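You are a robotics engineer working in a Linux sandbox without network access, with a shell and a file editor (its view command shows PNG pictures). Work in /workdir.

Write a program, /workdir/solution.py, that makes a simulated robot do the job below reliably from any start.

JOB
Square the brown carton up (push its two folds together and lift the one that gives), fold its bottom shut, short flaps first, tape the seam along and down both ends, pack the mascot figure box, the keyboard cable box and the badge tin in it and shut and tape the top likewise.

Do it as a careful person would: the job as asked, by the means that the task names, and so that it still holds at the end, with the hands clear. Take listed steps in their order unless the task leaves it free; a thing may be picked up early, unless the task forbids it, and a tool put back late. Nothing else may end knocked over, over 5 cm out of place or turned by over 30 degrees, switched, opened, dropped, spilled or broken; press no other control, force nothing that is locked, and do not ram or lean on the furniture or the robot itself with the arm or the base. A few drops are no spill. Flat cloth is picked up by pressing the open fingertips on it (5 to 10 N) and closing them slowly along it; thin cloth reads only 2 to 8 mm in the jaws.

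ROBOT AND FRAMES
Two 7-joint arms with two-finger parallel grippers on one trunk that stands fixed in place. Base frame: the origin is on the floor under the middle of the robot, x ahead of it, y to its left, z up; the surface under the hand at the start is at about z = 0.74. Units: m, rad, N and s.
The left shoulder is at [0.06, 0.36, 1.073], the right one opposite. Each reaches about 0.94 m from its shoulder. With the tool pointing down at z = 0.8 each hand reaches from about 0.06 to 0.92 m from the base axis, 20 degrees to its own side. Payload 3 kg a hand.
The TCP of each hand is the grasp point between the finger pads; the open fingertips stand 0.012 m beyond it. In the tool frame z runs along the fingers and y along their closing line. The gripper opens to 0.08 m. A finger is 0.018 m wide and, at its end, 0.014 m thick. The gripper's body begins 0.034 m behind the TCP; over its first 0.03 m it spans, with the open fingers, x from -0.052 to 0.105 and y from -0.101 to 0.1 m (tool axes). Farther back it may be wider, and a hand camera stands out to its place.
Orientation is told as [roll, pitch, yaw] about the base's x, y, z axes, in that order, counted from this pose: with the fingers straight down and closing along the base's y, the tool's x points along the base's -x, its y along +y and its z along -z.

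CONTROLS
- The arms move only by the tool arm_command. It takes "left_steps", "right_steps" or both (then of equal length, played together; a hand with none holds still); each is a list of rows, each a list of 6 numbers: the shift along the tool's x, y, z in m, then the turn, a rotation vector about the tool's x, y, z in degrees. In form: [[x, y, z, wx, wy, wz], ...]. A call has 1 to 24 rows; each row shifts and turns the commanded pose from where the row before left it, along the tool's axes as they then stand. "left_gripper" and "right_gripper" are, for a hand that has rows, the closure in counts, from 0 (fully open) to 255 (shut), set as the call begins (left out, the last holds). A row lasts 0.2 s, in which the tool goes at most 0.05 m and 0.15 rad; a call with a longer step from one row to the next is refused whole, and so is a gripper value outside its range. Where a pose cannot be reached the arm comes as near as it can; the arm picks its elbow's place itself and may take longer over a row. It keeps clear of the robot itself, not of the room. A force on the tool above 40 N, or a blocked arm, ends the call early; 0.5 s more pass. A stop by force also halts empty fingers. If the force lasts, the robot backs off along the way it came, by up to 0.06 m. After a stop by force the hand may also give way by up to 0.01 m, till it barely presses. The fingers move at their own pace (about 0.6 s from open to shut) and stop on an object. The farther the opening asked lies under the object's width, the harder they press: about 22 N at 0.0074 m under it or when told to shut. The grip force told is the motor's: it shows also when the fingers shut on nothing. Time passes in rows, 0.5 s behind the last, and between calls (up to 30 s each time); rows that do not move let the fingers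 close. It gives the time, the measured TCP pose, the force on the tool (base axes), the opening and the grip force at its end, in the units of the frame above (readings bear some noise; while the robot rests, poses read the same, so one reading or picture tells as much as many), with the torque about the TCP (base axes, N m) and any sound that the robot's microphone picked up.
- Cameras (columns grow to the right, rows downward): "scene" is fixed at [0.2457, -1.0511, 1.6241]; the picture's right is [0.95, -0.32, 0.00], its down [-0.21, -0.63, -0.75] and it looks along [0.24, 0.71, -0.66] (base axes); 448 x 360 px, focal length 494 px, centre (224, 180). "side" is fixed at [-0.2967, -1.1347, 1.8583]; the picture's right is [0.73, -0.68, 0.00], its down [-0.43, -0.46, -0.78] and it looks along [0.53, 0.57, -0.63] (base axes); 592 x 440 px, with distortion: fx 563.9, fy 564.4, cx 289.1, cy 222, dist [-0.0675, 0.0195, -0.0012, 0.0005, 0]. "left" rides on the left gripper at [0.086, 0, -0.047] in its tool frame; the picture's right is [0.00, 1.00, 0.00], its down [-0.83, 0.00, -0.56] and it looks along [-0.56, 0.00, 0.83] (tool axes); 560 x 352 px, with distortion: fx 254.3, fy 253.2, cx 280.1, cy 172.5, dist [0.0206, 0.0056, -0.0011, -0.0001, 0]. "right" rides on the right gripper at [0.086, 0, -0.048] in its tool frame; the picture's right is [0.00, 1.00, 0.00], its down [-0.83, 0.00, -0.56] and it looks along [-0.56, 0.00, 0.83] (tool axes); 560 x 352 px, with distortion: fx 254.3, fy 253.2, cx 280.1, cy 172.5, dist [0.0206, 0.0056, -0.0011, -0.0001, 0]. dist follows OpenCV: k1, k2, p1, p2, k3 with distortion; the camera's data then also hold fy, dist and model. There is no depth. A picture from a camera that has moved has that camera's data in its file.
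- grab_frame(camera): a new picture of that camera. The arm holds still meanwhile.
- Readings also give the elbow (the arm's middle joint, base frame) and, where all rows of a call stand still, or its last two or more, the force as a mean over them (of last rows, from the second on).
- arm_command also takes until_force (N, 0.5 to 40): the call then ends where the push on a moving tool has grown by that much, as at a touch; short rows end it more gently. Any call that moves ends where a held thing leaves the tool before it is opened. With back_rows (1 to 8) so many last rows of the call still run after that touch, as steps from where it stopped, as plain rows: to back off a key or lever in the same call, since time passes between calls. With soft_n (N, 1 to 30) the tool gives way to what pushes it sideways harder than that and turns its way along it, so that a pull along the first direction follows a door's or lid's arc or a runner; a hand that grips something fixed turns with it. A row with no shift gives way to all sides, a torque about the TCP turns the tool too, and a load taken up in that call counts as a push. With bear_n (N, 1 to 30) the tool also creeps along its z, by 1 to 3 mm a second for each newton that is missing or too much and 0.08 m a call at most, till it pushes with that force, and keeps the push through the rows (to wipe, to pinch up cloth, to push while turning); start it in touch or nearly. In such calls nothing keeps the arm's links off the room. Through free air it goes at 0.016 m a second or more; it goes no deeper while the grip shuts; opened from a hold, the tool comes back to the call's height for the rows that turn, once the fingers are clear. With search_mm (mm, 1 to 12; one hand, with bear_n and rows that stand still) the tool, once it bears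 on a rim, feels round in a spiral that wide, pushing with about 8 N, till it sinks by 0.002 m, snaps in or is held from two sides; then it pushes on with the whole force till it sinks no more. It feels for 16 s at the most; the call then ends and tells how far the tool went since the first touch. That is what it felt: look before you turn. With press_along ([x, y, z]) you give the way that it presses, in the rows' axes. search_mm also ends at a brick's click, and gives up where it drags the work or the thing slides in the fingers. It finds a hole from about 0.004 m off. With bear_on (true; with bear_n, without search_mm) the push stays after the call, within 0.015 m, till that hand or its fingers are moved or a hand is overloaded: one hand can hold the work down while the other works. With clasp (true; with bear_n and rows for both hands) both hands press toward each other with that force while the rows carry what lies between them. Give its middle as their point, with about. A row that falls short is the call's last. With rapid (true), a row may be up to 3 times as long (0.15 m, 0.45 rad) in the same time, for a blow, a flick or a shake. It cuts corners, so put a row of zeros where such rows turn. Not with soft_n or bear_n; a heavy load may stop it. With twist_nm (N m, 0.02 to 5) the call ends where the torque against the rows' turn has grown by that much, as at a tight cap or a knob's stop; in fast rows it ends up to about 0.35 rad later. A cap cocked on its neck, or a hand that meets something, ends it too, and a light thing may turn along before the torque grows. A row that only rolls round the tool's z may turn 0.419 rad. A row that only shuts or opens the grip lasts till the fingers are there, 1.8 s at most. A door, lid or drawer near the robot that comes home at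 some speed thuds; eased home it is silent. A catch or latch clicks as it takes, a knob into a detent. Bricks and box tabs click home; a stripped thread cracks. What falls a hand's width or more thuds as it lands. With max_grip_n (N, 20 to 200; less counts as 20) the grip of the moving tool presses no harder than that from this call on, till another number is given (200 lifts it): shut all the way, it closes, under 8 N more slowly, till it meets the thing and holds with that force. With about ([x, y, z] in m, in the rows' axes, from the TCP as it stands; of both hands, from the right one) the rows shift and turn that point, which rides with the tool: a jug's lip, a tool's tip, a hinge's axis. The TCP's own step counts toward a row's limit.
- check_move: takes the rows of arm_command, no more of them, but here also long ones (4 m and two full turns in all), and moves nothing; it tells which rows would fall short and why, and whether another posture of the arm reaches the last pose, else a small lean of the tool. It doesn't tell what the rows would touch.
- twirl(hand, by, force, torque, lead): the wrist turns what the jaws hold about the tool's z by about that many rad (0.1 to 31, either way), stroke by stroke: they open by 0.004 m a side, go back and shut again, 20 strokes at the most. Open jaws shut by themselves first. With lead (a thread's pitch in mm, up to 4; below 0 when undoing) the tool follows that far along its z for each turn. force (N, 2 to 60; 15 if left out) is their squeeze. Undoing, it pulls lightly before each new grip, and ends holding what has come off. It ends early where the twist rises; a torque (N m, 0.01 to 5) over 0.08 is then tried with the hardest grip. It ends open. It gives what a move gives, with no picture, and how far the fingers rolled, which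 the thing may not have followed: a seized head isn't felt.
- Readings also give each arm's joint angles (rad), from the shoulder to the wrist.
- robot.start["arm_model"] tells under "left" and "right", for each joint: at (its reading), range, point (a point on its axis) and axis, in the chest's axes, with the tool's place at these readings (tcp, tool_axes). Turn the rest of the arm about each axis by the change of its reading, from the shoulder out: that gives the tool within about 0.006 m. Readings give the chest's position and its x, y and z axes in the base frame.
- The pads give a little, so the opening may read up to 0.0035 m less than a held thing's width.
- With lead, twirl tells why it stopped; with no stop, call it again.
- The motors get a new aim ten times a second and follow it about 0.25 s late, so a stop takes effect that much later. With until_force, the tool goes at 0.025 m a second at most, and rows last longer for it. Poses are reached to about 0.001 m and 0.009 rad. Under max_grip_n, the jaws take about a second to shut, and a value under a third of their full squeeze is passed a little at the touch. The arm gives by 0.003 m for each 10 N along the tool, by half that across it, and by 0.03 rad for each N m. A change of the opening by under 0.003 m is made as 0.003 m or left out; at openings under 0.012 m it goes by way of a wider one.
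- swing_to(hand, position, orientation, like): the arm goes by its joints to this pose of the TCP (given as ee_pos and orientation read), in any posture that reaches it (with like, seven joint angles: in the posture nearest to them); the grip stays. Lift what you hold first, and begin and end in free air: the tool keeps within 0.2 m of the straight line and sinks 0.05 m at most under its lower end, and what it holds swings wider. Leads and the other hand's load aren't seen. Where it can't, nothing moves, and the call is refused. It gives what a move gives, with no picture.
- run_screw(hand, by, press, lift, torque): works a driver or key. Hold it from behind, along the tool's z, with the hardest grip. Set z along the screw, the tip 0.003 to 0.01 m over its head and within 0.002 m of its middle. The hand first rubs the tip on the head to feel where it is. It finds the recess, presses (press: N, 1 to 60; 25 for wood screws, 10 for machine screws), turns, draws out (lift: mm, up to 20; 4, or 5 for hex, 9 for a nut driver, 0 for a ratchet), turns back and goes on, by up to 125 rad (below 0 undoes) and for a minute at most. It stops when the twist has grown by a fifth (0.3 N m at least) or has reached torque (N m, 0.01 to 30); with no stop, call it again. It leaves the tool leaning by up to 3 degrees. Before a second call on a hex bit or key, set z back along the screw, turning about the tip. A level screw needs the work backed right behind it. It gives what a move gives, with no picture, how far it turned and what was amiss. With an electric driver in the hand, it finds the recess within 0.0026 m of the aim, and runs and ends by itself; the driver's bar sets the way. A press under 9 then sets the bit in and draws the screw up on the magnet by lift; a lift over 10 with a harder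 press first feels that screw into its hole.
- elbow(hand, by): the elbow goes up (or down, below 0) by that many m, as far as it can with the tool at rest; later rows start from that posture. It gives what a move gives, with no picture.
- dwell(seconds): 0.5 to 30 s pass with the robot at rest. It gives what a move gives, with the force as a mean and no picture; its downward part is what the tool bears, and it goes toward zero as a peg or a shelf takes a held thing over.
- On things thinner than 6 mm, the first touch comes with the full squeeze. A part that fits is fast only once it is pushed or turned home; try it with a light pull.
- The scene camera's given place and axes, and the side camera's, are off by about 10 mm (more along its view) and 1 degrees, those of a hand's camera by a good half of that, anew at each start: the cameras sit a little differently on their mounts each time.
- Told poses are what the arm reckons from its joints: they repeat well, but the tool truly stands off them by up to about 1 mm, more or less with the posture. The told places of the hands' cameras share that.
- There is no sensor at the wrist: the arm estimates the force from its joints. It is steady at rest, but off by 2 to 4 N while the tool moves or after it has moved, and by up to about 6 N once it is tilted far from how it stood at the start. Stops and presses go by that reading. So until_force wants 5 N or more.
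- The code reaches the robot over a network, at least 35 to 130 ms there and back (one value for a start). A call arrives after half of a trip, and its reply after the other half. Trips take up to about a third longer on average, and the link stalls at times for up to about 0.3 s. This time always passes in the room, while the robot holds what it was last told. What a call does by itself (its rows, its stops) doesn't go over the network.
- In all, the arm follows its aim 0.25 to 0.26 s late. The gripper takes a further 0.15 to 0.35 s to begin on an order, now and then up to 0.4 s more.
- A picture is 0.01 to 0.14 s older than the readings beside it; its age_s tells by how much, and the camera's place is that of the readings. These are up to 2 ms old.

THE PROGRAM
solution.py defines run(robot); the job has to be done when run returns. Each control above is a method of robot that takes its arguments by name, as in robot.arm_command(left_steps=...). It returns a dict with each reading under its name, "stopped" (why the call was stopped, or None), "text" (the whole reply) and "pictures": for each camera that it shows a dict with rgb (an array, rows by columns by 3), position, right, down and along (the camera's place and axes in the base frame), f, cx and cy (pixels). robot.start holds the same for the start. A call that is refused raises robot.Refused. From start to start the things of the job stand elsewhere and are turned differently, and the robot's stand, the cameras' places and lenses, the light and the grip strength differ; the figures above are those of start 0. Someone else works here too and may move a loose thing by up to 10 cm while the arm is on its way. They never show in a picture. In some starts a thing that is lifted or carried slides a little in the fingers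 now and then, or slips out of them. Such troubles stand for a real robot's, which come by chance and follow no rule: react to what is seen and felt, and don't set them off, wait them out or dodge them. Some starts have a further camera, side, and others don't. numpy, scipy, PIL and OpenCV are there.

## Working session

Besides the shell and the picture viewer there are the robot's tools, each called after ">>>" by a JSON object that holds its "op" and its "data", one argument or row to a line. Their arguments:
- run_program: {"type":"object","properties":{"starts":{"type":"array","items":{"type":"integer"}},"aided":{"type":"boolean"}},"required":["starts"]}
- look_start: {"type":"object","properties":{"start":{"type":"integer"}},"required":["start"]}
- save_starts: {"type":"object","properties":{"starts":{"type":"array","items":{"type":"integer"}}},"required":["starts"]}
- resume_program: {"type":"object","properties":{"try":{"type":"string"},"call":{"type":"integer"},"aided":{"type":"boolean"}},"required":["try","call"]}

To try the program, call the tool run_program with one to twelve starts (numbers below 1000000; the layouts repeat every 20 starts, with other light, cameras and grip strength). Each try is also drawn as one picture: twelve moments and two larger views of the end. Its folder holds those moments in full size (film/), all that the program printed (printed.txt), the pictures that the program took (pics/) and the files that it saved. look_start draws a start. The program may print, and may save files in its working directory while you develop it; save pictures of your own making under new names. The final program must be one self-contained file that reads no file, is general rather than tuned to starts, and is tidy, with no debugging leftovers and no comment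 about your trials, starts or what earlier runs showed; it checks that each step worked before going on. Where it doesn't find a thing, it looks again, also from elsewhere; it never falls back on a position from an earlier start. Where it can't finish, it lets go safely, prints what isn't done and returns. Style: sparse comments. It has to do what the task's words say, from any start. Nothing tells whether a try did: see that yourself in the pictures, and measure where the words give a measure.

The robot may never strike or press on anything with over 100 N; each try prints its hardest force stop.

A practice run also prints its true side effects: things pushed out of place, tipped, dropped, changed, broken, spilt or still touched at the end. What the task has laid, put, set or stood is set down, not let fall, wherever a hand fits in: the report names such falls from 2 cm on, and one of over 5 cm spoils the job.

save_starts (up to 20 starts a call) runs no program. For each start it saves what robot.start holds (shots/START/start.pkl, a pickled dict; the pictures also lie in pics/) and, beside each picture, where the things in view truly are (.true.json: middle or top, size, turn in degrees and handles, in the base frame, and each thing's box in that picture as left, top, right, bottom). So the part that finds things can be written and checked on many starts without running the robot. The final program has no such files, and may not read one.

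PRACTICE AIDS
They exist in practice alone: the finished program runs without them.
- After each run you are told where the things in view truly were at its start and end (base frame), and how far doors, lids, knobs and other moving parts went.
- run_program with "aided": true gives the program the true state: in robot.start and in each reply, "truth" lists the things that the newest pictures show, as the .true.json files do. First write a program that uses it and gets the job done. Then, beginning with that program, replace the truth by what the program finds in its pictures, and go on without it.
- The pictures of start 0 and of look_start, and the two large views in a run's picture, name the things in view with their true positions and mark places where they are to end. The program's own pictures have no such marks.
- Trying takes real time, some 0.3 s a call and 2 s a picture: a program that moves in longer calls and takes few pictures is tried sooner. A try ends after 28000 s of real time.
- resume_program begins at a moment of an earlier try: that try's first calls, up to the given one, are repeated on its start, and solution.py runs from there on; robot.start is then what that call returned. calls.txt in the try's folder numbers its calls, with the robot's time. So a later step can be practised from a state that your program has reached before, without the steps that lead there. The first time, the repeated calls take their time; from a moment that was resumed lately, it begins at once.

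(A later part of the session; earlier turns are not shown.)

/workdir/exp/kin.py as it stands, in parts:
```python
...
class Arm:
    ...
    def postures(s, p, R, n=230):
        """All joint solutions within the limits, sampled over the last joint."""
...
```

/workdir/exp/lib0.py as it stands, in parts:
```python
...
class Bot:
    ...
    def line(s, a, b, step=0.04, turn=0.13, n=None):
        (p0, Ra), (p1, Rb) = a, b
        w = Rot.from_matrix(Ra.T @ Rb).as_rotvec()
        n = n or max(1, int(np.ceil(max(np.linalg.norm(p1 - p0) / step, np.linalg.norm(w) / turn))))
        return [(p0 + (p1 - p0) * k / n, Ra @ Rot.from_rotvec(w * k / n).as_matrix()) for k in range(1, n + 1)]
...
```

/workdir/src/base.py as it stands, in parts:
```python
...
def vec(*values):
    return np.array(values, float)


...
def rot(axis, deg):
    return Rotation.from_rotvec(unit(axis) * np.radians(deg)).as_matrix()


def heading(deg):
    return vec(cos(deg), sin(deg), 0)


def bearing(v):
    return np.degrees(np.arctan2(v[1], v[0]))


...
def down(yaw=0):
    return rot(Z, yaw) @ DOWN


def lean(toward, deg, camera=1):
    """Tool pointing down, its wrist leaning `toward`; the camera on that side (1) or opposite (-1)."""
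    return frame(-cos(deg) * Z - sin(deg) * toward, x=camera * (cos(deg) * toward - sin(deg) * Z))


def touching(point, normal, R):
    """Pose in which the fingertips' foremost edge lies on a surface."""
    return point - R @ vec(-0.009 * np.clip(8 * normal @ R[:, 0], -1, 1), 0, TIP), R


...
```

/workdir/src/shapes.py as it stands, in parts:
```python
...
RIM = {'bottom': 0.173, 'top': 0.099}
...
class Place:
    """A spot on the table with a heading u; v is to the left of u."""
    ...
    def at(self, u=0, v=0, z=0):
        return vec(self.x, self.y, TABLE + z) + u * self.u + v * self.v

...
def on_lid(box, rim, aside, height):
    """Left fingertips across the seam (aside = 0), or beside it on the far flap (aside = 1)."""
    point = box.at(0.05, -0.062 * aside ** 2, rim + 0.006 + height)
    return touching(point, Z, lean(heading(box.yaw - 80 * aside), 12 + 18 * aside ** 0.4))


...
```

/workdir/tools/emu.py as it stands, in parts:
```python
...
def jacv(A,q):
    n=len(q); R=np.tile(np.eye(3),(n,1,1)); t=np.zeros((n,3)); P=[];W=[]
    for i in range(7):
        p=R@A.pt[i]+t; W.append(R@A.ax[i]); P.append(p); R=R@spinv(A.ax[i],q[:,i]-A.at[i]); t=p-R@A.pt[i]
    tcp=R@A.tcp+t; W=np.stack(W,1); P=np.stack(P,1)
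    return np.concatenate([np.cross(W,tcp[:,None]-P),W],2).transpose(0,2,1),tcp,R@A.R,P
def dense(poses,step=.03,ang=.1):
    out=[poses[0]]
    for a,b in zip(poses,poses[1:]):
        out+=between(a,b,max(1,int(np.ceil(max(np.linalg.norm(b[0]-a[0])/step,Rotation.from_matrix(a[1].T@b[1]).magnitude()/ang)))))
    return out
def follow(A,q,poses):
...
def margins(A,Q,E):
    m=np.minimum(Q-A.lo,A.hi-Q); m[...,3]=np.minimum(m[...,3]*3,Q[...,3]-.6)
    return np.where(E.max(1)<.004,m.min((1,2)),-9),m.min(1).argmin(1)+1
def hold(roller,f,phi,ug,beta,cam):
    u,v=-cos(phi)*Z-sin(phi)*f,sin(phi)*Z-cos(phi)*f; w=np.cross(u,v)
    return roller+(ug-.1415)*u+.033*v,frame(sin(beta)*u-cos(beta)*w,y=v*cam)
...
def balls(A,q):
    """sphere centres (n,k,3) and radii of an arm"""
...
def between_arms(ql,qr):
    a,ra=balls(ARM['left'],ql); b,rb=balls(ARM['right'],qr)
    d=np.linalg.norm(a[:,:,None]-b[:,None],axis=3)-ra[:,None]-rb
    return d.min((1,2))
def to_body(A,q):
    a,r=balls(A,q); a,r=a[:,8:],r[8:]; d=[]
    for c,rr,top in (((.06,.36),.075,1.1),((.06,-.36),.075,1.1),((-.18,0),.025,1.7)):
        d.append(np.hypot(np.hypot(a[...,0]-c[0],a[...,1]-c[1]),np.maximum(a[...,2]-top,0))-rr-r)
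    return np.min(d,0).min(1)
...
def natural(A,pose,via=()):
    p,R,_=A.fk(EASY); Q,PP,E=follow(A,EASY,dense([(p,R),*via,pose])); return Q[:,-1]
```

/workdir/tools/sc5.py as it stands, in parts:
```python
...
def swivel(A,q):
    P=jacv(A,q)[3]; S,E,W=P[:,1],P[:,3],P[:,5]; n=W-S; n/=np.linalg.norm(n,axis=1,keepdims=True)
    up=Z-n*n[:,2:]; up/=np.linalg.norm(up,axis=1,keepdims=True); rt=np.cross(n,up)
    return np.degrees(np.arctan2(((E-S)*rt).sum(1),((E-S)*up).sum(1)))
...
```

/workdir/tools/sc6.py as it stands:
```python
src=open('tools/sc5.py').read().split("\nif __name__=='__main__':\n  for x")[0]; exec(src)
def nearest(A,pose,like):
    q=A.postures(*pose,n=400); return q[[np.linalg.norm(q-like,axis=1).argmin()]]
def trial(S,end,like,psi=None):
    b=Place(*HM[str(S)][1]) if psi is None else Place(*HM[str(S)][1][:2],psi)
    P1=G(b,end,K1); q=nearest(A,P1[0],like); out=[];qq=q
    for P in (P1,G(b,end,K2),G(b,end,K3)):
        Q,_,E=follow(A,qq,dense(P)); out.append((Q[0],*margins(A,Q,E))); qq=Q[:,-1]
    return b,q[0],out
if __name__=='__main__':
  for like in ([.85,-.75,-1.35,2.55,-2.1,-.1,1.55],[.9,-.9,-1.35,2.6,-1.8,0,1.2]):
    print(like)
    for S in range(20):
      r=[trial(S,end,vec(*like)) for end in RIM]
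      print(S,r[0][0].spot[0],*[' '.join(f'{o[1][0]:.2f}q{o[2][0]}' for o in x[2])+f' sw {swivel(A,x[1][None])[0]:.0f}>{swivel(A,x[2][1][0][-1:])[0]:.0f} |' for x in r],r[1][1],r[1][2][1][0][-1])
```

```bash
cd /workdir; cat > tools/sc7.py <<'E'
src=open('tools/sc6.py').read().split("\nif __name__=='__main__':\n  for like")[0]; exec(src)
def lefts(b,end):
    ql1=natural(L,on_lid(b,RIM[end],0,0)); ql2=follow(L,ql1,dense([on_lid(b,RIM[end],k,0) for k in (0,.5,1)]))[0][:,-1]
    return ql1,ql2
if __name__=='__main__':
  for like in ([-2.1,.85,1.65,2.55,-2.0,0,1.3],[-2.1,1.05,1.65,2.6,-1.9,.2,1.1]):
    print(like)
    for S in (0,1,4,7,10,12,16,19):
     for psi in (92,100,108):
      r=[trial(S,end,vec(*like),psi) for end in RIM]; s=''
      for end,x in zip(RIM,r):
        ql=lefts(x[0],end); g=[between_arms(l.repeat(len(o[0]),0),o[0]).min()*1e3 for l,o in zip(ql,x[2])]
        s+=' '.join(f'{o[1][0]:.2f}q{o[2][0]}' for o in x[2])+f' sw {swivel(A,x[1][None])[0]:.0f}>{swivel(A,x[2][1][0][-1:])[0]:.0f} g {g[0]:.0f} {g[1]:.0f} | '
      print(S,r[0][0].spot[0],s)
E
time python3 tools/sc7.py
```

```text
[-2.1, 0.85, 1.65, 2.55, -2.0, 0, 1.3]
0 [ 0.54 -0.19 92.  ] 0.30q2 0.53q7 0.40q2 sw 58>-18 g 81 -103 | 0.23q2 0.41q7 0.34q7 sw 55>36 g 81 -76 | 
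0 [  0.54  -0.19 100.  ] 0.12q6 0.25q3 0.33q3 sw 23>-5 g 81 13 | 0.17q6 0.41q7 0.37q7 sw 41>32 g 81 19 | 
0 [  0.54  -0.19 108.  ] -0.03q6 0.23q3 0.34q3 sw 26>-0 g 81 38 | 0.02q6 0.18q7 0.17q6 sw 33>-10 g 81 39 | 
1 [ 0.54 -0.07 92.  ] 0.21q2 0.35q7 0.38q7 sw 48>36 g 81 -41 | 0.06q2 0.30q7 0.29q7 sw 59>49 g 81 -11 | 
1 [  0.54  -0.07 100.  ] 0.29q2 0.41q7 0.46q7 sw 44>-29 g 81 7 | 0.15q2 0.31q7 0.30q7 sw 59>41 g 81 10 | 
1 [  0.54  -0.07 108.  ] 0.13q6 -0.48q3 -0.15q6 sw 57>-43 g 81 -3 | 0.24q2 0.51q7 0.45q7 sw 54>44 g 81 26 | 
4 [ 0.49 -0.12 92.  ] 0.27q2 0.30q3 0.34q3 sw 53>-12 g 81 5 | 0.14q2 0.29q7 0.24q7 sw 60>37 g 81 9 | 
4 [  0.49  -0.12 100.  ] 0.31q2 0.45q3 0.42q2 sw 56>-11 g 81 18 | 0.22q2 0.37q7 0.30q7 sw 56>33 g 81 24 | 
4 [  0.49  -0.12 108.  ] 0.14q6 0.25q3 0.33q3 sw 24>-4 g 81 33 | 0.26q6 0.38q7 0.35q7 sw 46>31 g 81 43 | 
7 [ 0.47 -0.21 92.  ] 0.18q1 0.19q3 0.27q2 sw 30>-3 g 81 17 | 0.35q2 0.31q4 -0.34q7 sw 49>-27 g 81 17 | 
7 [  0.47  -0.21 100.  ] 0.08q6 0.15q3 0.28q2 sw 27>1 g 81 34 | 0.14q6 0.23q7 0.28q7 sw 39>-11 g 81 36 | 
7 [  0.47  -0.21 108.  ] -0.01q6 0.07q3 0.27q2 sw 31>6 g 81 53 | 0.03q6 0.19q7 0.08q6 sw 34>-2 g 81 57 | 
10 [ 0.47 -0.06 92.  ] 0.21q2 0.30q7 0.29q2 sw 50>-25 g 81 -4 | 0.05q2 0.26q7 0.24q7 sw 60>49 g 81 3 | 
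10 [  0.47  -0.06 100.  ] 0.28q2 0.37q7 0.39q7 sw 48>-15 g 81 6 | 0.13q2 0.30q7 0.26q7 sw 60>39 g 81 16 | 
10 [  0.47  -0.06 108.  ] 0.29q6 0.44q3 0.47q7 sw 27>-13 g 81 17 | 0.21q2 0.39q7 0.32q7 sw 56>36 g 81 32 | 
12 [ 0.5  -0.18 92.  ] 0.28q2 0.43q3 0.32q2 sw 65>-9 g 81 -3 | 0.24q2 0.35q7 0.31q7 sw 55>30 g 81 12 | 
12 [  0.5   -0.18 100.  ] 0.14q6 0.22q3 0.34q3 sw 26>-3 g 81 27 | 0.24q6 0.33q7 0.32q7 sw 44>26 g 81 29 | 
12 [  0.5   -0.18 108.  ] 0.03q6 0.19q3 0.34q3 sw 25>2 g 81 45 | 0.07q6 0.21q7 0.19q6 sw 35>-6 g 81 49 | 
16 [ 0.46 -0.03 92.  ] 0.17q2 0.28q7 0.18q6 sw 50>-34 g 76 -7 | -0.03q5 0.26q7 0.25q4 sw 59>56 g 78 -1 | 
16 [  0.46  -0.03 100.  ] 0.26q2 0.33q7 0.36q7 sw 48>-19 g 81 -3 | 0.09q2 0.29q7 0.26q7 sw 60>44 g 81 11 | 
16 [  0.46  -0.03 108.  ] 0.30q2 0.43q7 0.45q7 sw 45>-17 g 81 11 | 0.18q2 0.32q7 0.28q7 sw 58>36 g 81 27 | 
19 [ 0.47 -0.14 92.  ] 0.29q2 0.29q3 0.34q3 sw 54>-10 g 81 9 | 0.19q2 0.29q7 0.25q7 sw 58>32 g 81 13 | 
19 [  0.47  -0.14 100.  ] 0.23q6 0.26q3 0.33q3 sw 28>-6 g 81 23 | 0.27q2 0.35q7 0.32q7 sw 53>30 g 81 29 | 
19 [  0.47  -0.14 108.  ] 0.11q6 0.21q3 0.34q3 sw 25>-2 g 81 39 | 0.18q6 0.26q7 -0.50q7 sw 41>-25 g 81 49 | 
[-2.1, 1.05, 1.65, 2.6, -1.9, 0.2, 1.1]
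0 [ 0.54 -0.19 92.  ] 0.25q2 0.54q7 0.33q2 sw 71>-21 g 81 -103 | 0.18q2 0.44q7 0.38q7 sw 65>40 g 81 -76 | 
0 [  0.54  -0.19 100.  ] 0.22q2 0.38q3 0.42q3 sw 72>-6 g 81 13 | -0.07q6 -0.21q6 0.06q6 sw 62>-50 g 81 -34 | 
0 [  0.54  -0.19 108.  ] 0.17q2 -1.97q3 -1.78q3 sw 83>-55 g 81 38 | 0.05q6 -0.17q6 0.24q6 sw 78>-52 g 81 39 | 
1 [ 0.54 -0.07 92.  ] 0.21q2 0.35q7 0.38q7 sw 58>36 g 81 -41 | 0.06q2 0.30q7 0.29q7 sw 68>49 g 81 -11 | 
1 [  0.54  -0.07 100.  ] 0.24q2 -9.00q7 0.46q7 sw 58>33 g 81 7 | 0.13q2 0.32q7 0.31q7 sw 68>41 g 81 10 | 
1 [  0.54  -0.07 108.  ] 0.13q6 -0.48q3 -0.15q6 sw 57>-43 g 81 -3 | 0.18q2 0.50q2 0.48q2 sw 65>46 g 81 26 | 
4 [ 0.49 -0.12 92.  ] 0.22q2 0.39q7 0.34q2 sw 63>-15 g 81 5 | 0.13q2 0.29q7 0.24q7 sw 69>37 g 81 9 | 
4 [  0.49  -0.12 100.  ] 0.31q2 0.45q3 0.42q2 sw 56>-11 g 81 18 | 0.18q2 0.40q7 0.33q7 sw 65>37 g 81 24 | 
4 [  0.49  -0.12 108.  ] 0.24q2 0.32q3 0.36q3 sw 72>-5 g 81 33 | 0.15q6 0.40q2 0.40q7 sw 61>39 g 81 43 | 
7 [ 0.47 -0.21 92.  ] 0.26q2 0.28q3 0.27q2 sw 77>-3 g 81 17 | 0.30q2 0.24q4 0.30q4 sw 58>32 g 81 17 | 
7 [  0.47  -0.21 100.  ] 0.01q1 -1.95q3 -1.75q3 sw 82>-38 g 81 34 | 0.13q6 0.23q7 0.28q7 sw 38>-13 g 81 36 | 
7 [  0.47  -0.21 108.  ] 0.19q2 -1.86q3 -1.43q3 sw 88>-23 g 81 53 | 0.02q6 0.19q7 0.08q6 sw 33>-2 g 81 57 | 
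10 [ 0.47 -0.06 92.  ] 0.21q2 0.30q7 0.29q2 sw 61>-25 g 81 -4 | 0.04q2 0.26q7 0.24q7 sw 68>49 g 81 3 | 
10 [  0.47  -0.06 100.  ] 0.23q2 0.39q7 0.40q7 sw 58>-19 g 81 6 | 0.12q2 0.30q7 0.26q7 sw 68>39 g 81 16 | 
10 [  0.47  -0.06 108.  ] 0.24q2 0.52q7 0.33q2 sw 67>-22 g 81 17 | 0.16q2 0.43q7 0.35q7 sw 66>39 g 81 32 | 
12 [ 0.5  -0.18 92.  ] 0.28q2 0.43q3 0.32q2 sw 65>-9 g 81 -3 | 0.20q2 0.37q7 0.32q7 sw 64>35 g 81 12 | 
12 [  0.5   -0.18 100.  ] 0.23q2 0.28q3 0.34q3 sw 75>-3 g 81 27 | -0.06q6 -0.26q6 0.00q6 sw 62>-49 g 81 29 | 
12 [  0.5   -0.18 108.  ] 0.19q2 -1.91q3 -1.73q3 sw 82>-41 g 81 45 | -0.00q6 -0.25q6 0.17q6 sw 77>-52 g 81 49 | 
16 [ 0.46 -0.03 92.  ] 0.17q2 0.28q7 0.18q6 sw 59>-34 g 76 -7 | -0.03q5 0.26q7 0.25q4 sw 68>56 g 78 -1 | 
16 [  0.46  -0.03 100.  ] 0.23q2 0.34q7 0.37q7 sw 59>-21 g 81 -3 | 0.08q2 0.29q7 0.26q7 sw 68>44 g 81 11 | 
16 [  0.46  -0.03 108.  ] 0.25q2 0.46q7 0.41q2 sw 59>-22 g 81 11 | 0.14q2 0.35q7 0.30q7 sw 67>38 g 81 27 | 
19 [ 0.47 -0.14 92.  ] 0.23q2 0.37q3 0.29q2 sw 66>-11 g 81 9 | 0.16q2 0.31q7 0.25q7 sw 67>34 g 81 13 | 
19 [  0.47  -0.14 100.  ] 0.37q2 0.32q3 0.36q3 sw 67>-6 g 81 23 | 0.23q2 0.37q7 0.34q7 sw 62>36 g 81 29 | 
19 [  0.47  -0.14 108.  ] 0.22q2 0.26q3 0.34q3 sw 75>-2 g 81 39 | -0.05q6 -0.24q6 0.04q6 sw 68>-50 g 81 49 | 
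real	0m15.734s
user	0m15.705s
sys	0m0.127s
```

```bash
cd /workdir; cat > tools/sc8.py <<'E'
src=open('tools/sc7.py').read().split("\nif __name__=='__main__':\n  for like")[0]; exec(src)
LIKE=vec(-2.1,.85,1.65,2.55,-2.0,0,1.3)
GUNP=np.array([(-.145,-.016,.03),(-.11,-.016,.03),(-.08,-.016,.03),(.035,.011,.03),(.12,-.04,.03)]); GUNR=vec(.02,.02,.02,.058,.035)
def right_balls(Q):
    a,r=balls(A,Q); _,tcp,R,_=jacv(A,Q); g=tcp[:,None]+np.einsum('nij,kj->nki',R@hold[1].T,GUNP-hold[0])
    return np.concatenate([a,g],1),np.r_[r,GUNR]
def gap(ql,br):
    a,ra=balls(L,ql); b,rb=br
    d=np.linalg.norm(a[:,None,:,None]-b[None,:,None],axis=4)-ra[:,None]-rb
    return d.min((1,2,3))
def psi_for(x,y): return 71+bearing(vec(x-.06,y+.36))
cases=[]
for S in (0,1,7,12,16):
    for end in RIM:
        b,q,out=trial(S,end,LIKE,psi_for(*HM[str(S)][1][:2])); Q=out[1][0]; tcp=jacv(A,Q)[1]
        i0=np.argmin(np.linalg.norm(tcp-G(b,end,[(.1,.01,44)])[0][0],axis=1)); cases.append((b,end,right_balls(Q[i0::2]),right_balls(Q[:i0:2])))
def lid(b,end,s,hd,ln,cam):
    return touching(b.at(s,-.06,RIM[end]+.006),Z,lean(heading(b.yaw+hd),ln,cam))
if __name__=='__main__':
  res=[]
  for s in (-.05,0,.05):
    for hd in (-110,-80,-50,-20):
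      for ln in (0,15,30):
        for cam in (1,-1):
            g=[];g2=[];sw=[]
            for b,end,br,br2 in cases:
                q=L.postures(*lid(b,end,s,hd,ln,cam),n=60); 
                if len(q): q=q[(np.minimum(q-L.lo,L.hi-q).min(1)>.2)&(q[:,3]>.6)]
                if not len(q): g.append(-.999); g2.append(-.999); sw.append(0); continue
                d=gap(q,br); i=d.argmax(); g.append(d[i]); g2.append(gap(q[[i]],br2)[0]); sw.append(swivel(L,q[[i]])[0])
            res.append((min(g),s,hd,ln,cam,np.round(vec(*g)*1e3),np.round(vec(*g2)*1e3),np.round(sw)))
  for r in sorted(res,key=lambda r:-r[0])[:12]: print(*r[1:])
E
time python3 tools/sc8.py
```

```text
0 -110 0 1 [-27. -22. -30.  -5. -25. -33. -24. -18. -11.  -4.] [-91. -92. -91. -84. -91. -71. -89. -95. -61. -69.] [ 73.  66.  20.  53.  70. -85.  61.  56. -42. -49.]
0 -20 0 1 [-32. -20. -31.  -3. -24. -34. -23. -17. -11.  -2.] [-91. -93. -75. -82. -90. -70. -88. -95. -57. -75.] [ 47.  76. -54.  57.  79. -71.  67.  61. -40. -67.]
0 -110 0 -1 [-31. -25. -32.  -1. -28. -35. -22. -16. -11.  -3.] [-91. -94. -78. -83. -96. -69. -87. -94. -53. -82.] [ 51.  47. -74.  61.  53. -63.  74.  68. -38. -61.]
0.05 -80 15 1 [-32. -35. -28. -25. -30. -26. -31. -25. -25. -25.] [-65. -64. -55. -50. -59. -58. -53. -59. -37. -25.] [-70. -71. -37. -47. -28. -39. -40. -40. -28. -79.]
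0 -80 0 1 [-31. -25. -32. -12. -28. -35. -22. -16. -12. -12.] [-91. -94. -78. -83. -95. -69. -87. -94. -71. -83.] [ 52.  47. -74.  62.  53. -63.  75.  68. -50.  72.]
0.05 -80 15 -1 [-34. -37. -26. -25. -30. -27. -30. -27. -25. -25.] [-66. -64. -59. -53. -55. -61. -56. -54. -42. -42.] [-61. -62. -33. -43. -34. -35. -36. -48. -25. -38.]
0 -80 0 -1 [-29. -23. -30. -12. -26. -37. -25. -20. -12. -12.] [-91. -92. -78. -84. -93. -67. -91. -94. -65. -86.] [ 63.  57. -63.  76.  63. -53.  56.  51. -45.  55.]
0 -50 0 1 [-29. -23. -30. -12. -26. -38. -25. -20. -12. -12.] [-91. -92. -78. -84. -93. -66. -91. -94. -67. -86.] [ 64.  58. -62.  77.  63. -53.  56.  52. -60.  55.]
0 -50 0 -1 [-32. -20. -33. -12. -24. -38. -23. -17. -33. -12.] [-91. -93. -91. -82. -90. -89. -88. -95. -89. -84.] [46. 75. 22. 56. 78. 19. 66. 61. 30. 64.]
0 -50 15 -1 [-42. -41. -29. -24. -36. -29. -35. -30. -18. -18.] [-69. -61. -73. -77. -75. -75. -76. -76. -61. -63.] [ 59. -24. -38.  49. -30. -42. -31. -43. -21. -22.]
0.05 -80 0 -1 [-42. -44. -38. -34. -40. -39. -40. -39. -34. -34.] [-85. -82. -60. -75. -62. -56. -62. -56. -54. -57.] [ 89.  78. -61.  69. -79. -72. -83. -75. -27. -38.]
0.05 -50 30 1 [-47. -47. -47. -47. -47. -47. -47. -47. -47. -47.] [-58. -56. -26. -26. -26. -33. -26. -34. -72. -26.] [ 88.  26. -78. -83. -84. -73. -86. -74.  89. -84.]
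real	0m7.053s
user	0m6.526s
sys	0m0.331s
```

```bash
cd /workdir; sed -i 's/^GUNP=.*/GUNP=np.array([(-.145,-.016,.03),(-.11,-.016,.03),(-.08,-.016,.03),(.12,-.04,.03)]+[(.035+.027*cos(a),.011+.027*sin(a),.03) for a in range(0,360,90)]); GUNR=vec(.02,.02,.02,.03,.03,.03,.03,.03)/' tools/sc8.py
python3 - <<'E'
s=open('tools/sc8.py').read()
s=s.replace("for s in (-.05,0,.05):","for s in (-.06,-.02,.02):").replace("for ln in (0,15,30):","for ln in (15,30,45):").replace("(-110,-80,-50,-20)","(-120,-90,-60,-30)")
s=s.replace("g.append(d[i]);","g.append(d[i]); a,ra=balls(L,q[[i]]); dd=(np.linalg.norm(a[:,None,:,None]-br[0][None,:,None],axis=4)-ra[:,None]-br[1])[0]; who=np.unravel_index(dd.argmin(),dd.shape);").replace("np.round(sw)))","np.round(sw),[int(w) for w in who]))")
open('tools/sc8.py','w').write(s)
E
time python3 tools/sc8.py
```

```text
-0.02 -30 15 1 [-38. -37. -34. -15. -36. -33. -36. -32. -10. -10.] [-79. -83. -74. -94. -82. -75. -84. -76. -41. -41.] [ 79.  46. -42.  55.  53. -47.  45. -48. -63. -59.] [0, 13, 30]
0.02 -60 15 -1 [-39. -37. -26. -23. -27. -23. -26. -23. -23. -23.] [-72. -76. -54. -49. -62. -57. -57. -58. -44. -44.] [-72. -75. -47. -60. -39. -53. -53. -54. -34. -33.] [4, 23, 30]
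0.02 -60 15 1 [-36. -39. -24. -23. -25. -24. -25. -24. -23. -23.] [-73. -74. -58. -55. -60. -55. -61. -55. -32. -18.] [-85. -58. -41. -51. -44. -59. -45. -60. -36. -51.] [4, 19, 30]
-0.02 -30 15 -1 [-44. -45. -35. -21. -44. -41. -33. -30. -32. -23.] [-77. -82. -83. -89. -74. -77. -85. -84. -81. -80.] [39. 29. 18. 37.  8. 14. 58. 43. 34. 35.] [0, 7, 19]
-0.02 -30 45 -1 [-49. -43. -35. -33. -42. -34. -41. -34. -33. -31.] [-45. -48. -62. -64. -54. -59. -54. -60. -53. -50.] [ 87.  75.   5. -11.  -7.  13.  -9.   8. -10. -31.] [0, 7, 27]
-0.02 -30 30 1 [-50. -49. -37. -36. -42. -38. -42. -38.  -8. -14.] [-61. -51. -53. -54. -50. -52. -49. -51. -28. -28.] [ 81. -45. -32. -35. -29. -33. -30. -34. -87. -67.] [0, 13, 31]
-0.02 -30 45 1 [-50. -47. -35. -33. -41. -34. -41. -35. -14. -14.] [-44. -46. -67. -61. -51. -56. -51. -57. -27. -27.] [ 70.  -2.  21. -15.   2.   4.  -1.   0. -71. -73.] [4, 19, 30]
-0.02 -30 30 -1 [-52. -49. -38. -37. -43. -39. -43. -39. -30. -32.] [-50. -53. -52. -57. -48. -53. -48. -53. -56. -54.] [-35. -41. -29. -33. -26. -31. -27. -32. -18. -26.] [0, 11, 30]
0.02 -30 15 1 [-46. -53. -46. -39. -47. -43. -47. -43. -21. -21.] [-52. -57. -68. -61. -62. -65. -67. -64. -39. -39.] [-83. -59. -43. -42. -35. -46. -47. -47. -65. -59.] [4, 19, 30]
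0.02 -30 30 1 [-53. -54. -52. -50. -53. -52. -53. -53. -36. -36.] [-59. -63. -33. -65. -33. -68. -34. -67. -25. -29.] [-32. -37. -75. -27. -83. -23. -85. -24. -46. -45.] [4, 19, 30]
0.02 -30 30 -1 [-53. -56. -55. -52. -54. -54. -55. -54. -43. -46.] [-58. -62. -65. -62. -66. -66. -65. -65. -60. -62.] [-29. -33. -20. -25. -15. -20. -16. -22. -12. -11.] [0, 11, 30]
0.02 -30 45 1 [-58. -59. -48. -44. -49. -54. -50. -48. -44. -44.] [-63. -71. -29. -59. -29. -75. -29. -66. -31. -49.] [ 68.   1. -76.   2. -79.   7. -81.  72. -49. -50.] [4, 19, 30]
real	0m6.253s
user	0m5.841s
sys	0m0.215s
```

```bash
cd /workdir; cat > tools/sc9.py <<'E'
src=open('tools/sc8.py').read().split("\ncases=[]")[0]; exec(src)
KL=[(.1,.01,44),(.116,0,52),(.116,-.078,52),(.116,-.078,36),(.15,-.07,36)]
def rights(b,end,sw):
    P=G(b,end,KL); q=A.postures(*P[0],n=300); q=q[(q[:,4]<0)&(q[:,5]>0)&(np.abs(q[:,0])<1.6)]; q=q[[np.abs(swivel(A,q)-sw).argmin()]]
    Q,_,E=follow(A,q,dense(P)); return Q[0],margins(A,Q,E)
def lid(b,end,s,v,hd,ln,yaw):
    d=heading(b.yaw+hd); R=rot(np.cross(Z,d),ln)@down(b.yaw+yaw)
    return b.at(s,v,RIM[end]+.018),R
if __name__=='__main__':
 for x,y,dps in ((.52,-.18,0),(.48,-.18,0),(.48,-.18,15),(.5,-.06,0)):
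  for sw in (0,45,85):
    end='bottom'; b=Place(x,y,psi_for(x,y)+dps); Q,(m,j)=rights(b,end,sw); br=right_balls(Q[::2]); res=[]
    for s in (-.06,0,.04):
      for v in (0,-.055):
        for hd,ln in ((0,0),(0,15),(-45,20),(-90,15),(45,15)):
          for yaw in (0,-45,-90,90,180):
            q=L.postures(*lid(b,end,s,v,hd,ln,yaw),n=60)
            if len(q): q=q[(np.minimum(q-L.lo,L.hi-q).min(1)>.2)&(q[:,3]>.6)&(np.abs(q[:,0])<1.6)]
            if not len(q): continue
            d=gap(q,br); i=d.argmax(); res.append((round(d[i]*1e3),s,v,hd,ln,yaw,round(swivel(L,q[[i]])[0])))
    print(b.spot[0],sw,round(swivel(A,Q[:1])[0]),f'{m[0]:.2f}q{j[0]}',*sorted(res)[::-1][:4])
E
time python3 tools/sc9.py
```

```text
[ 0.52 -0.18 92.37] 0 1 0.50q7 (20, -0.06, 0, 0, 0, -45, 79) (18, -0.06, 0, 0, 0, -90, 74) (15, -0.06, 0, 0, 0, 180, 66) (13, -0.06, 0, 0, 0, 90, 60)
[ 0.52 -0.18 92.37] 45 48 0.58q7 (-14, -0.06, -0.055, 45, 15, 180, 57) (-14, -0.06, -0.055, 45, 15, -45, 66) (-14, -0.06, -0.055, 45, 15, -90, 63) (-15, -0.06, -0.055, 45, 15, 90, 52)
[ 0.52 -0.18 92.37] 85 84 0.27q2 (-24, 0.04, -0.055, -90, 15, 90, -88) (-25, 0.04, -0.055, -90, 15, 180, -81) (-25, 0.04, -0.055, -90, 15, -90, -75) (-32, 0.04, -0.055, -90, 15, -45, -37)
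[ 0.48 -0.18 94.2 ] 0 -1 0.46q7 (19, -0.06, 0, 0, 0, -90, 82) (15, -0.06, 0, 0, 0, 180, 72) (12, -0.06, 0, 0, 0, 90, 65) (0, -0.06, 0, 0, 0, -45, 52)
[ 0.48 -0.18 94.2 ] 45 43 0.51q7 (-7, -0.06, -0.055, 45, 15, -45, 76) (-8, -0.06, -0.055, 45, 15, -90, 70) (-9, -0.06, -0.055, 45, 15, 180, 63) (-11, -0.06, -0.055, 45, 15, 90, 57)
[ 0.48 -0.18 94.2 ] 85 85 0.27q2 (-21, 0.04, -0.055, -90, 15, 90, -31) (-22, 0.04, -0.055, -90, 15, 180, -29) (-22, 0.04, -0.055, -90, 15, 0, -79) (-22, 0, -0.055, -90, 15, 180, -16)
[  0.48  -0.18 109.2 ] 0 -6 0.42q7 (7, 0.04, -0.055, -90, 15, -90, -88) (5, 0.04, -0.055, -90, 15, 0, -77) (3, 0.04, -0.055, -90, 15, 90, -73) (2, 0.04, -0.055, -90, 15, 180, -69)
[  0.48  -0.18 109.2 ] 45 46 0.57q7 (7, 0.04, -0.055, -90, 15, -90, -88) (5, 0.04, -0.055, -90, 15, 0, -77) (3, 0.04, -0.055, -90, 15, 90, -73) (2, 0.04, -0.055, -90, 15, 180, -69)
[  0.48  -0.18 109.2 ] 85 84 0.27q2 (7, 0.04, -0.055, -90, 15, -90, -88) (5, 0.04, -0.055, -90, 15, 0, -77) (3, 0.04, -0.055, -90, 15, 90, -73) (2, 0.04, -0.055, -90, 15, 180, -69)
[  0.5   -0.06 105.29] 0 -2 0.54q7 (33, -0.06, 0, 0, 0, -45, 91) (29, -0.06, 0, 0, 0, -90, 83) (19, -0.06, 0, 0, 0, 180, 74) (8, -0.06, 0, 0, 0, 90, 68)
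[  0.5   -0.06 105.29] 45 46 0.63q7 (-6, -0.06, 0, -90, 15, -45, 83) (-6, -0.06, -0.055, 0, 0, -45, 75) (-8, 0, -0.055, 0, 0, 90, 85) (-8, -0.06, 0, -90, 15, 90, -13)
[  0.5   -0.06 105.29] 85 85 0.27q2 (-4, -0.06, 0, -90, 15, 180, -12) (-4, -0.06, 0, -90, 15, -90, -10) (-5, -0.06, 0, -90, 15, 90, -13) (-5, -0.06, 0, -90, 15, -45, -9)
real	0m13.039s
user	0m11.369s
sys	0m1.232s
```

```bash
cd /workdir; cat > tools/sc10.py <<'E'
src=open('tools/sc8.py').read().split("\ncases=[]")[0]; exec(src)
KK=[(-.17,.05,-20),(-.116,-.055,-46),(-.116,0,-42),(-.105,.01,-25),(-.07,.01,-10),(-.02,.01,0),(.04,.01,15),(.1,.01,44),(.116,0,62),(.116,-.075,62),(.116,-.075,38)]
from PIL import Image,ImageDraw
im=Image.new('RGB',(len(KK)*130,6*130),'white'); d=ImageDraw.Draw(im); r=0
for psi in (100,113,126):
  for end in RIM:
    for c,P in enumerate(G(Place(.51,-.16,psi),end,KK)):
        q=A.postures(*P,n=900); m=np.minimum(q-A.lo,A.hi-q); m[:,3]*=3; m=m[:,[1,3,4,5,6]].min(1); sw=swivel(A,q); bd=to_body(A,q)
        d.rectangle([c*130,r*130,c*130+128,r*130+128],outline='gray'); d.text((c*130+2,r*130+2),f'{psi}{end[0]} {KK[c][0]} {KK[c][2]}',fill='black')
        d.line([c*130+64,r*130+12,c*130+64,r*130+128],fill=(220,220,220)); d.line([c*130,r*130+64,c*130+128,r*130+64],fill=(220,220,220))
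        for s,q5,q6,mm,b in zip(sw,q[:,4],q[:,5],m,bd):
            x,y=c*130+64+s*.55,r*130+64-q5*20
            d.ellipse([x-1,y-1,x+1,y+1],fill='orange' if mm<.15 or b<.01 else 'blue' if q6>0 else 'green')
    r+=1
im.save('v/a.png')
E
time python3 tools/sc10.py
```

```text
real	0m2.659s
user	0m2.360s
sys	0m0.176s
```

View /workdir/v/a.png

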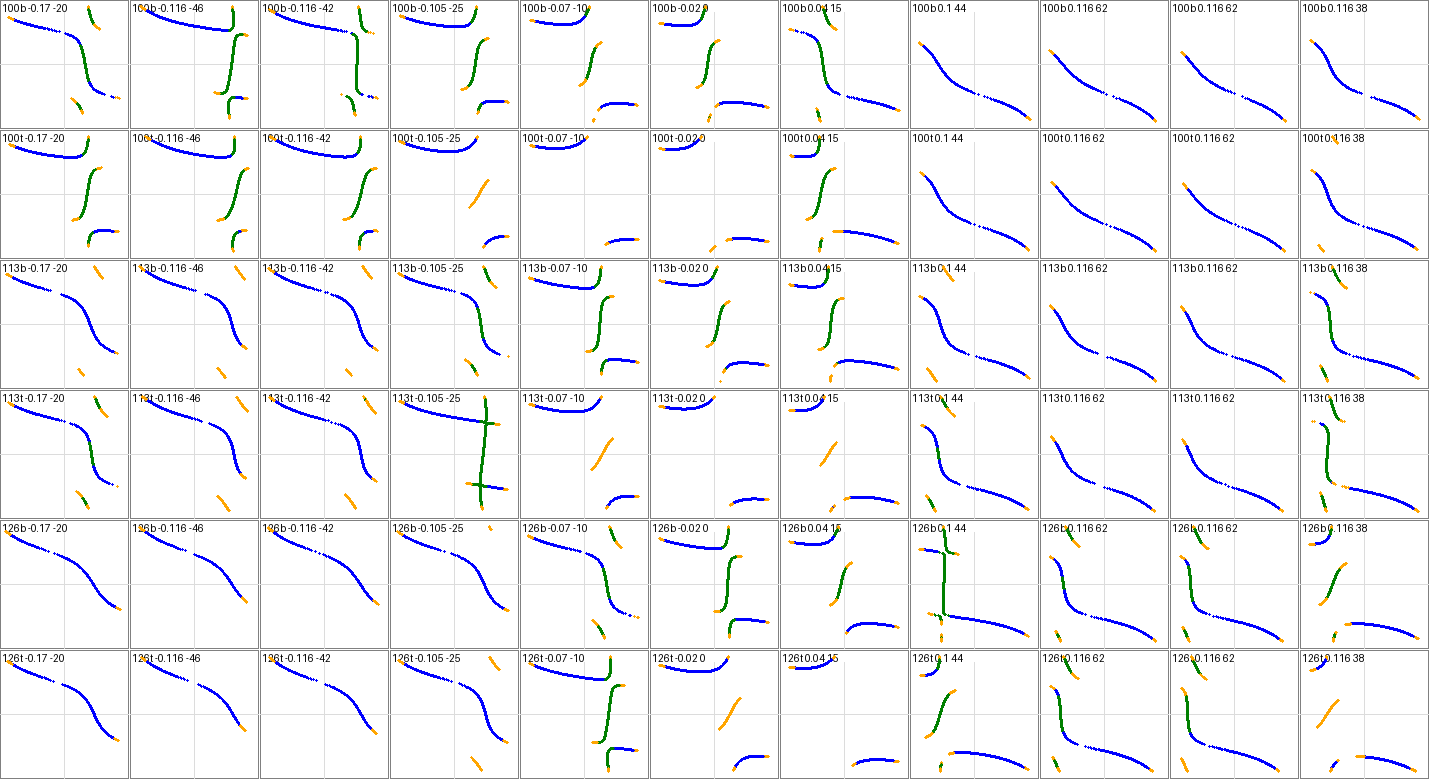

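```bash
cd /workdir; cat > tools/sc11.py <<'E'
src=open('tools/sc8.py').read().split("\ncases=[]")[0]; exec(src)
KK=[(-.17,.05,-20),(-.14,-.055,-46),(-.116,-.055,-46),(-.116,0,-44),(-.105,.01,-40),(-.07,.01,-35),(-.05,.01,-15),(-.02,.01,0),(.04,.01,15),(.1,.01,44),(.116,0,62),(.116,-.075,62),(.116,-.075,38),(.15,-.07,38),(.15,.04,20),(-.1,.06,0)]
def steer(q,P,sw):
    for i in range(80):
        s0=swivel(A,q)[0]
        if s0>=sw: break
        N=np.linalg.svd(jacv(A,q)[0][0])[2][-1]; N=N*np.sign(swivel(A,q+.01*N)[0]-s0); q=follow(A,q+.04*N,[P])[0][:,0]
    return q
def walk(b,end,stops,sw=80):
    P=G(b,end,KK); q=A.postures(*P[0],n=500); q=q[(q[:,4]<0)&(q[:,1]>0)&(q[:,5]>0)]; q=q[[np.abs(swivel(A,q)-sw).argmin()]]; out=[];QQ=[]
    for i in range(1,len(P)):
        Q,_,E=follow(A,q,dense(P[i-1:i+1])); m,j=margins(A,Q,E); q=Q[:,-1]; out.append((m[0],j[0],swivel(A,q)[0],q[0,4])); QQ.append(Q[0])
        if i in stops: q=steer(q,P[i],sw)
    return out,QQ
if __name__=='__main__':
 for x,y in ((.54,-.19),(.47,-.2),(.48,-.05)):
  for psi in (105,115,125):
    for end in RIM:
      for stops in ((),(5,)):
        o,QQ=walk(Place(x,y,psi),end,stops); i=np.argmin([k[0] for k in o])
        print(x,y,psi,end[0],stops,f'{o[i][0]:.2f}q{o[i][1]}@{i+1}',' '.join(f'{k[2]:.0f}' for k in o),f'q5 {o[-3][3]:.1f}',QQ[0][0] if not stops else '')
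E
time python3 tools/sc11.py
```

```text
0.54 -0.19 105 b () -2.03q3@12 85 80 77 71 56 18 1 -24 -66 -68 -74 -58 -52 -23 22 q5 -0.7 [-1.92  1.35  1.74  2.42 -1.37  0.46  0.49]
0.54 -0.19 105 b (5,) 0.18q2@1 85 80 77 71 56 70 61 45 11 -16 -24 -4 -9 32 73 q5 -1.5 
0.54 -0.19 105 t () -0.19q6@10 86 79 75 67 49 19 6 -1 -30 -49 -60 -56 -53 -40 -16 q5 2.6 [-1.9   1.43  1.57  2.44 -1.61  0.42  0.55]
0.54 -0.19 105 t (5,) -0.16q6@10 86 79 75 67 49 56 25 -2 -37 -54 -60 -56 -53 -40 -16 q5 2.6 
0.54 -0.19 115 b () -2.23q3@10 86 82 78 74 67 39 12 -11 -34 -54 -70 -60 -61 -36 34 q5 3.2 [-1.76  1.35  1.71  2.28 -1.1   0.49  0.16]
0.54 -0.19 115 b (5,) 0.18q2@1 86 82 78 74 67 58 48 38 12 -1 -8 5 3 23 57 q5 -1.8 
0.54 -0.19 115 t () -0.22q6@9 86 81 77 73 65 36 12 2 -21 -46 -60 -65 -60 -43 -18 q5 2.5 [-1.74  1.4   1.55  2.31 -1.26  0.41  0.17]
0.54 -0.19 115 t (5,) 0.13q2@1 86 81 77 73 65 61 62 53 24 24 31 19 22 34 57 q5 -2.0 
0.54 -0.19 125 b () -1.02q3@9 84 81 78 76 71 52 28 -0 2 3 -8 -15 -27 -25 29 q5 1.1 [-1.6   1.34  1.69  2.13 -0.85  0.57 -0.14]
0.54 -0.19 125 b (5,) -1.46q3@9 84 81 78 76 71 60 28 -1 6 14 5 -6 -12 17 58 q5 1.2 
0.54 -0.19 125 t () -9.00q6@12 83 79 75 73 69 50 27 7 -11 -46 -69 -46 -54 -26 -2 q5 0.5 [-1.59  1.39  1.55  2.17 -0.94  0.47 -0.17]
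0.54 -0.19 125 t (5,) -9.00q6@12 83 79 75 73 69 53 14 5 -11 -46 -69 -47 -54 -26 -2 q5 0.5 
0.47 -0.2 105 b () -2.02q3@11 86 81 79 74 61 25 1 -31 -43 -37 -58 -51 -37 -14 47 q5 -1.1 [-2.17  1.39  1.81  2.62 -1.26  0.48  0.39]
0.47 -0.2 105 b (5,) 0.20q2@1 86 81 79 74 61 68 58 37 9 -3 -9 5 2 23 75 q5 -1.6 
0.47 -0.2 105 t () -0.30q6@9 87 81 77 70 53 22 7 2 -24 -46 -58 -55 -52 -42 -15 q5 2.6 [-2.15  1.41  1.59  2.64 -1.5   0.39  0.44]
0.47 -0.2 105 t (5,) -0.30q6@9 87 81 77 70 53 57 24 3 -24 -46 -58 -55 -52 -42 -15 q5 2.6 
0.47 -0.2 115 b () -1.94q3@11 86 82 80 76 69 43 14 -19 -55 -46 -49 -42 -25 -6 53 q5 -1.5 [-2.    1.36  1.77  2.49 -1.02  0.49  0.1 ]
0.47 -0.2 115 b (5,) 0.20q2@1 86 82 80 76 69 56 43 30 14 3 -4 11 9 30 78 q5 -1.7 
0.47 -0.2 115 t () -0.35q6@9 86 82 78 74 67 37 13 3 -14 -40 -58 -63 -58 -43 -15 q5 2.5 [-1.98  1.38  1.58  2.52 -1.19  0.39  0.1 ]
0.47 -0.2 115 t (5,) 0.15q2@1 86 82 78 74 67 64 65 54 20 -11 -24 3 -2 41 76 q5 -1.8 
0.47 -0.2 125 b () -1.82q3@11 84 81 79 77 72 54 30 -4 -56 -67 -65 -34 -24 3 62 q5 -1.7 [-1.82  1.35  1.75  2.34 -0.82  0.56 -0.15]
0.47 -0.2 125 b (5,) -1.81q3@11 84 81 79 77 72 61 32 -5 -55 -64 -59 -27 -17 8 64 q5 -1.8 
0.47 -0.2 125 t () -0.42q6@9 83 80 77 75 70 50 25 6 -7 -36 -58 -82 -73 -62 -33 q5 2.2 [-1.81  1.39  1.59  2.39 -0.93  0.47 -0.18]
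0.47 -0.2 125 t (5,) -0.44q6@9 83 80 77 75 70 52 17 4 -6 -32 -56 -83 -73 -64 -34 q5 2.2 
0.48 -0.05 105 b () 0.21q2@2 83 85 76 75 77 64 50 31 -20 -32 -35 -27 -28 11 66 q5 -1.0 [-1.85  1.38  1.86  2.63 -1.77  0.59  1.04]
0.48 -0.05 105 b (5,) 0.21q2@2 83 85 76 75 77 69 55 36 24 33 36 29 32 18 67 q5 -1.8 
0.48 -0.05 105 t () 0.14q2@2 83 86 78 77 79 68 56 42 34 39 41 38 40 32 63 q5 -1.9 [-1.83  1.39  1.65  2.65 -2.05  0.51  1.16]
0.48 -0.05 105 t (5,) 0.14q2@2 83 86 78 77 79 70 58 44 36 40 42 39 41 34 65 q5 -1.9 
0.48 -0.05 115 b () 0.23q2@1 82 73 73 65 65 58 47 30 -2 -18 -23 -11 -13 14 60 q5 -1.4 [-1.67  1.44  1.78  2.48 -1.62  0.57  0.75]
0.48 -0.05 115 b (5,) 0.23q2@1 82 73 73 65 65 73 62 44 6 27 31 21 25 26 70 q5 -1.8 
0.48 -0.05 115 t () -0.34q6@12 78 49 55 43 36 14 4 -5 -34 -54 -56 -51 -49 -39 -18 q5 2.6 [-1.67  1.39  1.59  2.5  -1.82  0.42  0.84]
0.48 -0.05 115 t (5,) -0.34q6@12 78 49 55 43 36 38 9 -10 -38 -54 -56 -51 -49 -39 -18 q5 2.6 
0.48 -0.05 125 b () -1.38q3@9 86 80 77 72 60 25 4 -13 15 3 -14 -36 -38 -28 25 q5 2.2 [-1.53  1.36  1.72  2.34 -1.32  0.48  0.41]
0.48 -0.05 125 b (5,) 0.17q2@1 86 80 77 72 60 69 60 45 13 -15 -24 -3 -8 33 71 q5 -1.6 
0.48 -0.05 125 t () -0.14q6@9 86 81 76 69 56 23 6 -1 -31 -49 -61 -58 -54 -40 -15 q5 2.6 [-1.51  1.34  1.54  2.36 -1.47  0.34  0.45]
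0.48 -0.05 125 t (5,) -0.13q6@7 86 81 76 69 56 59 31 -4 -78 -90 -87 -65 -67 -44 0 q5 0.4 
real	0m7.860s
user	0m7.691s
sys	0m0.096s
```

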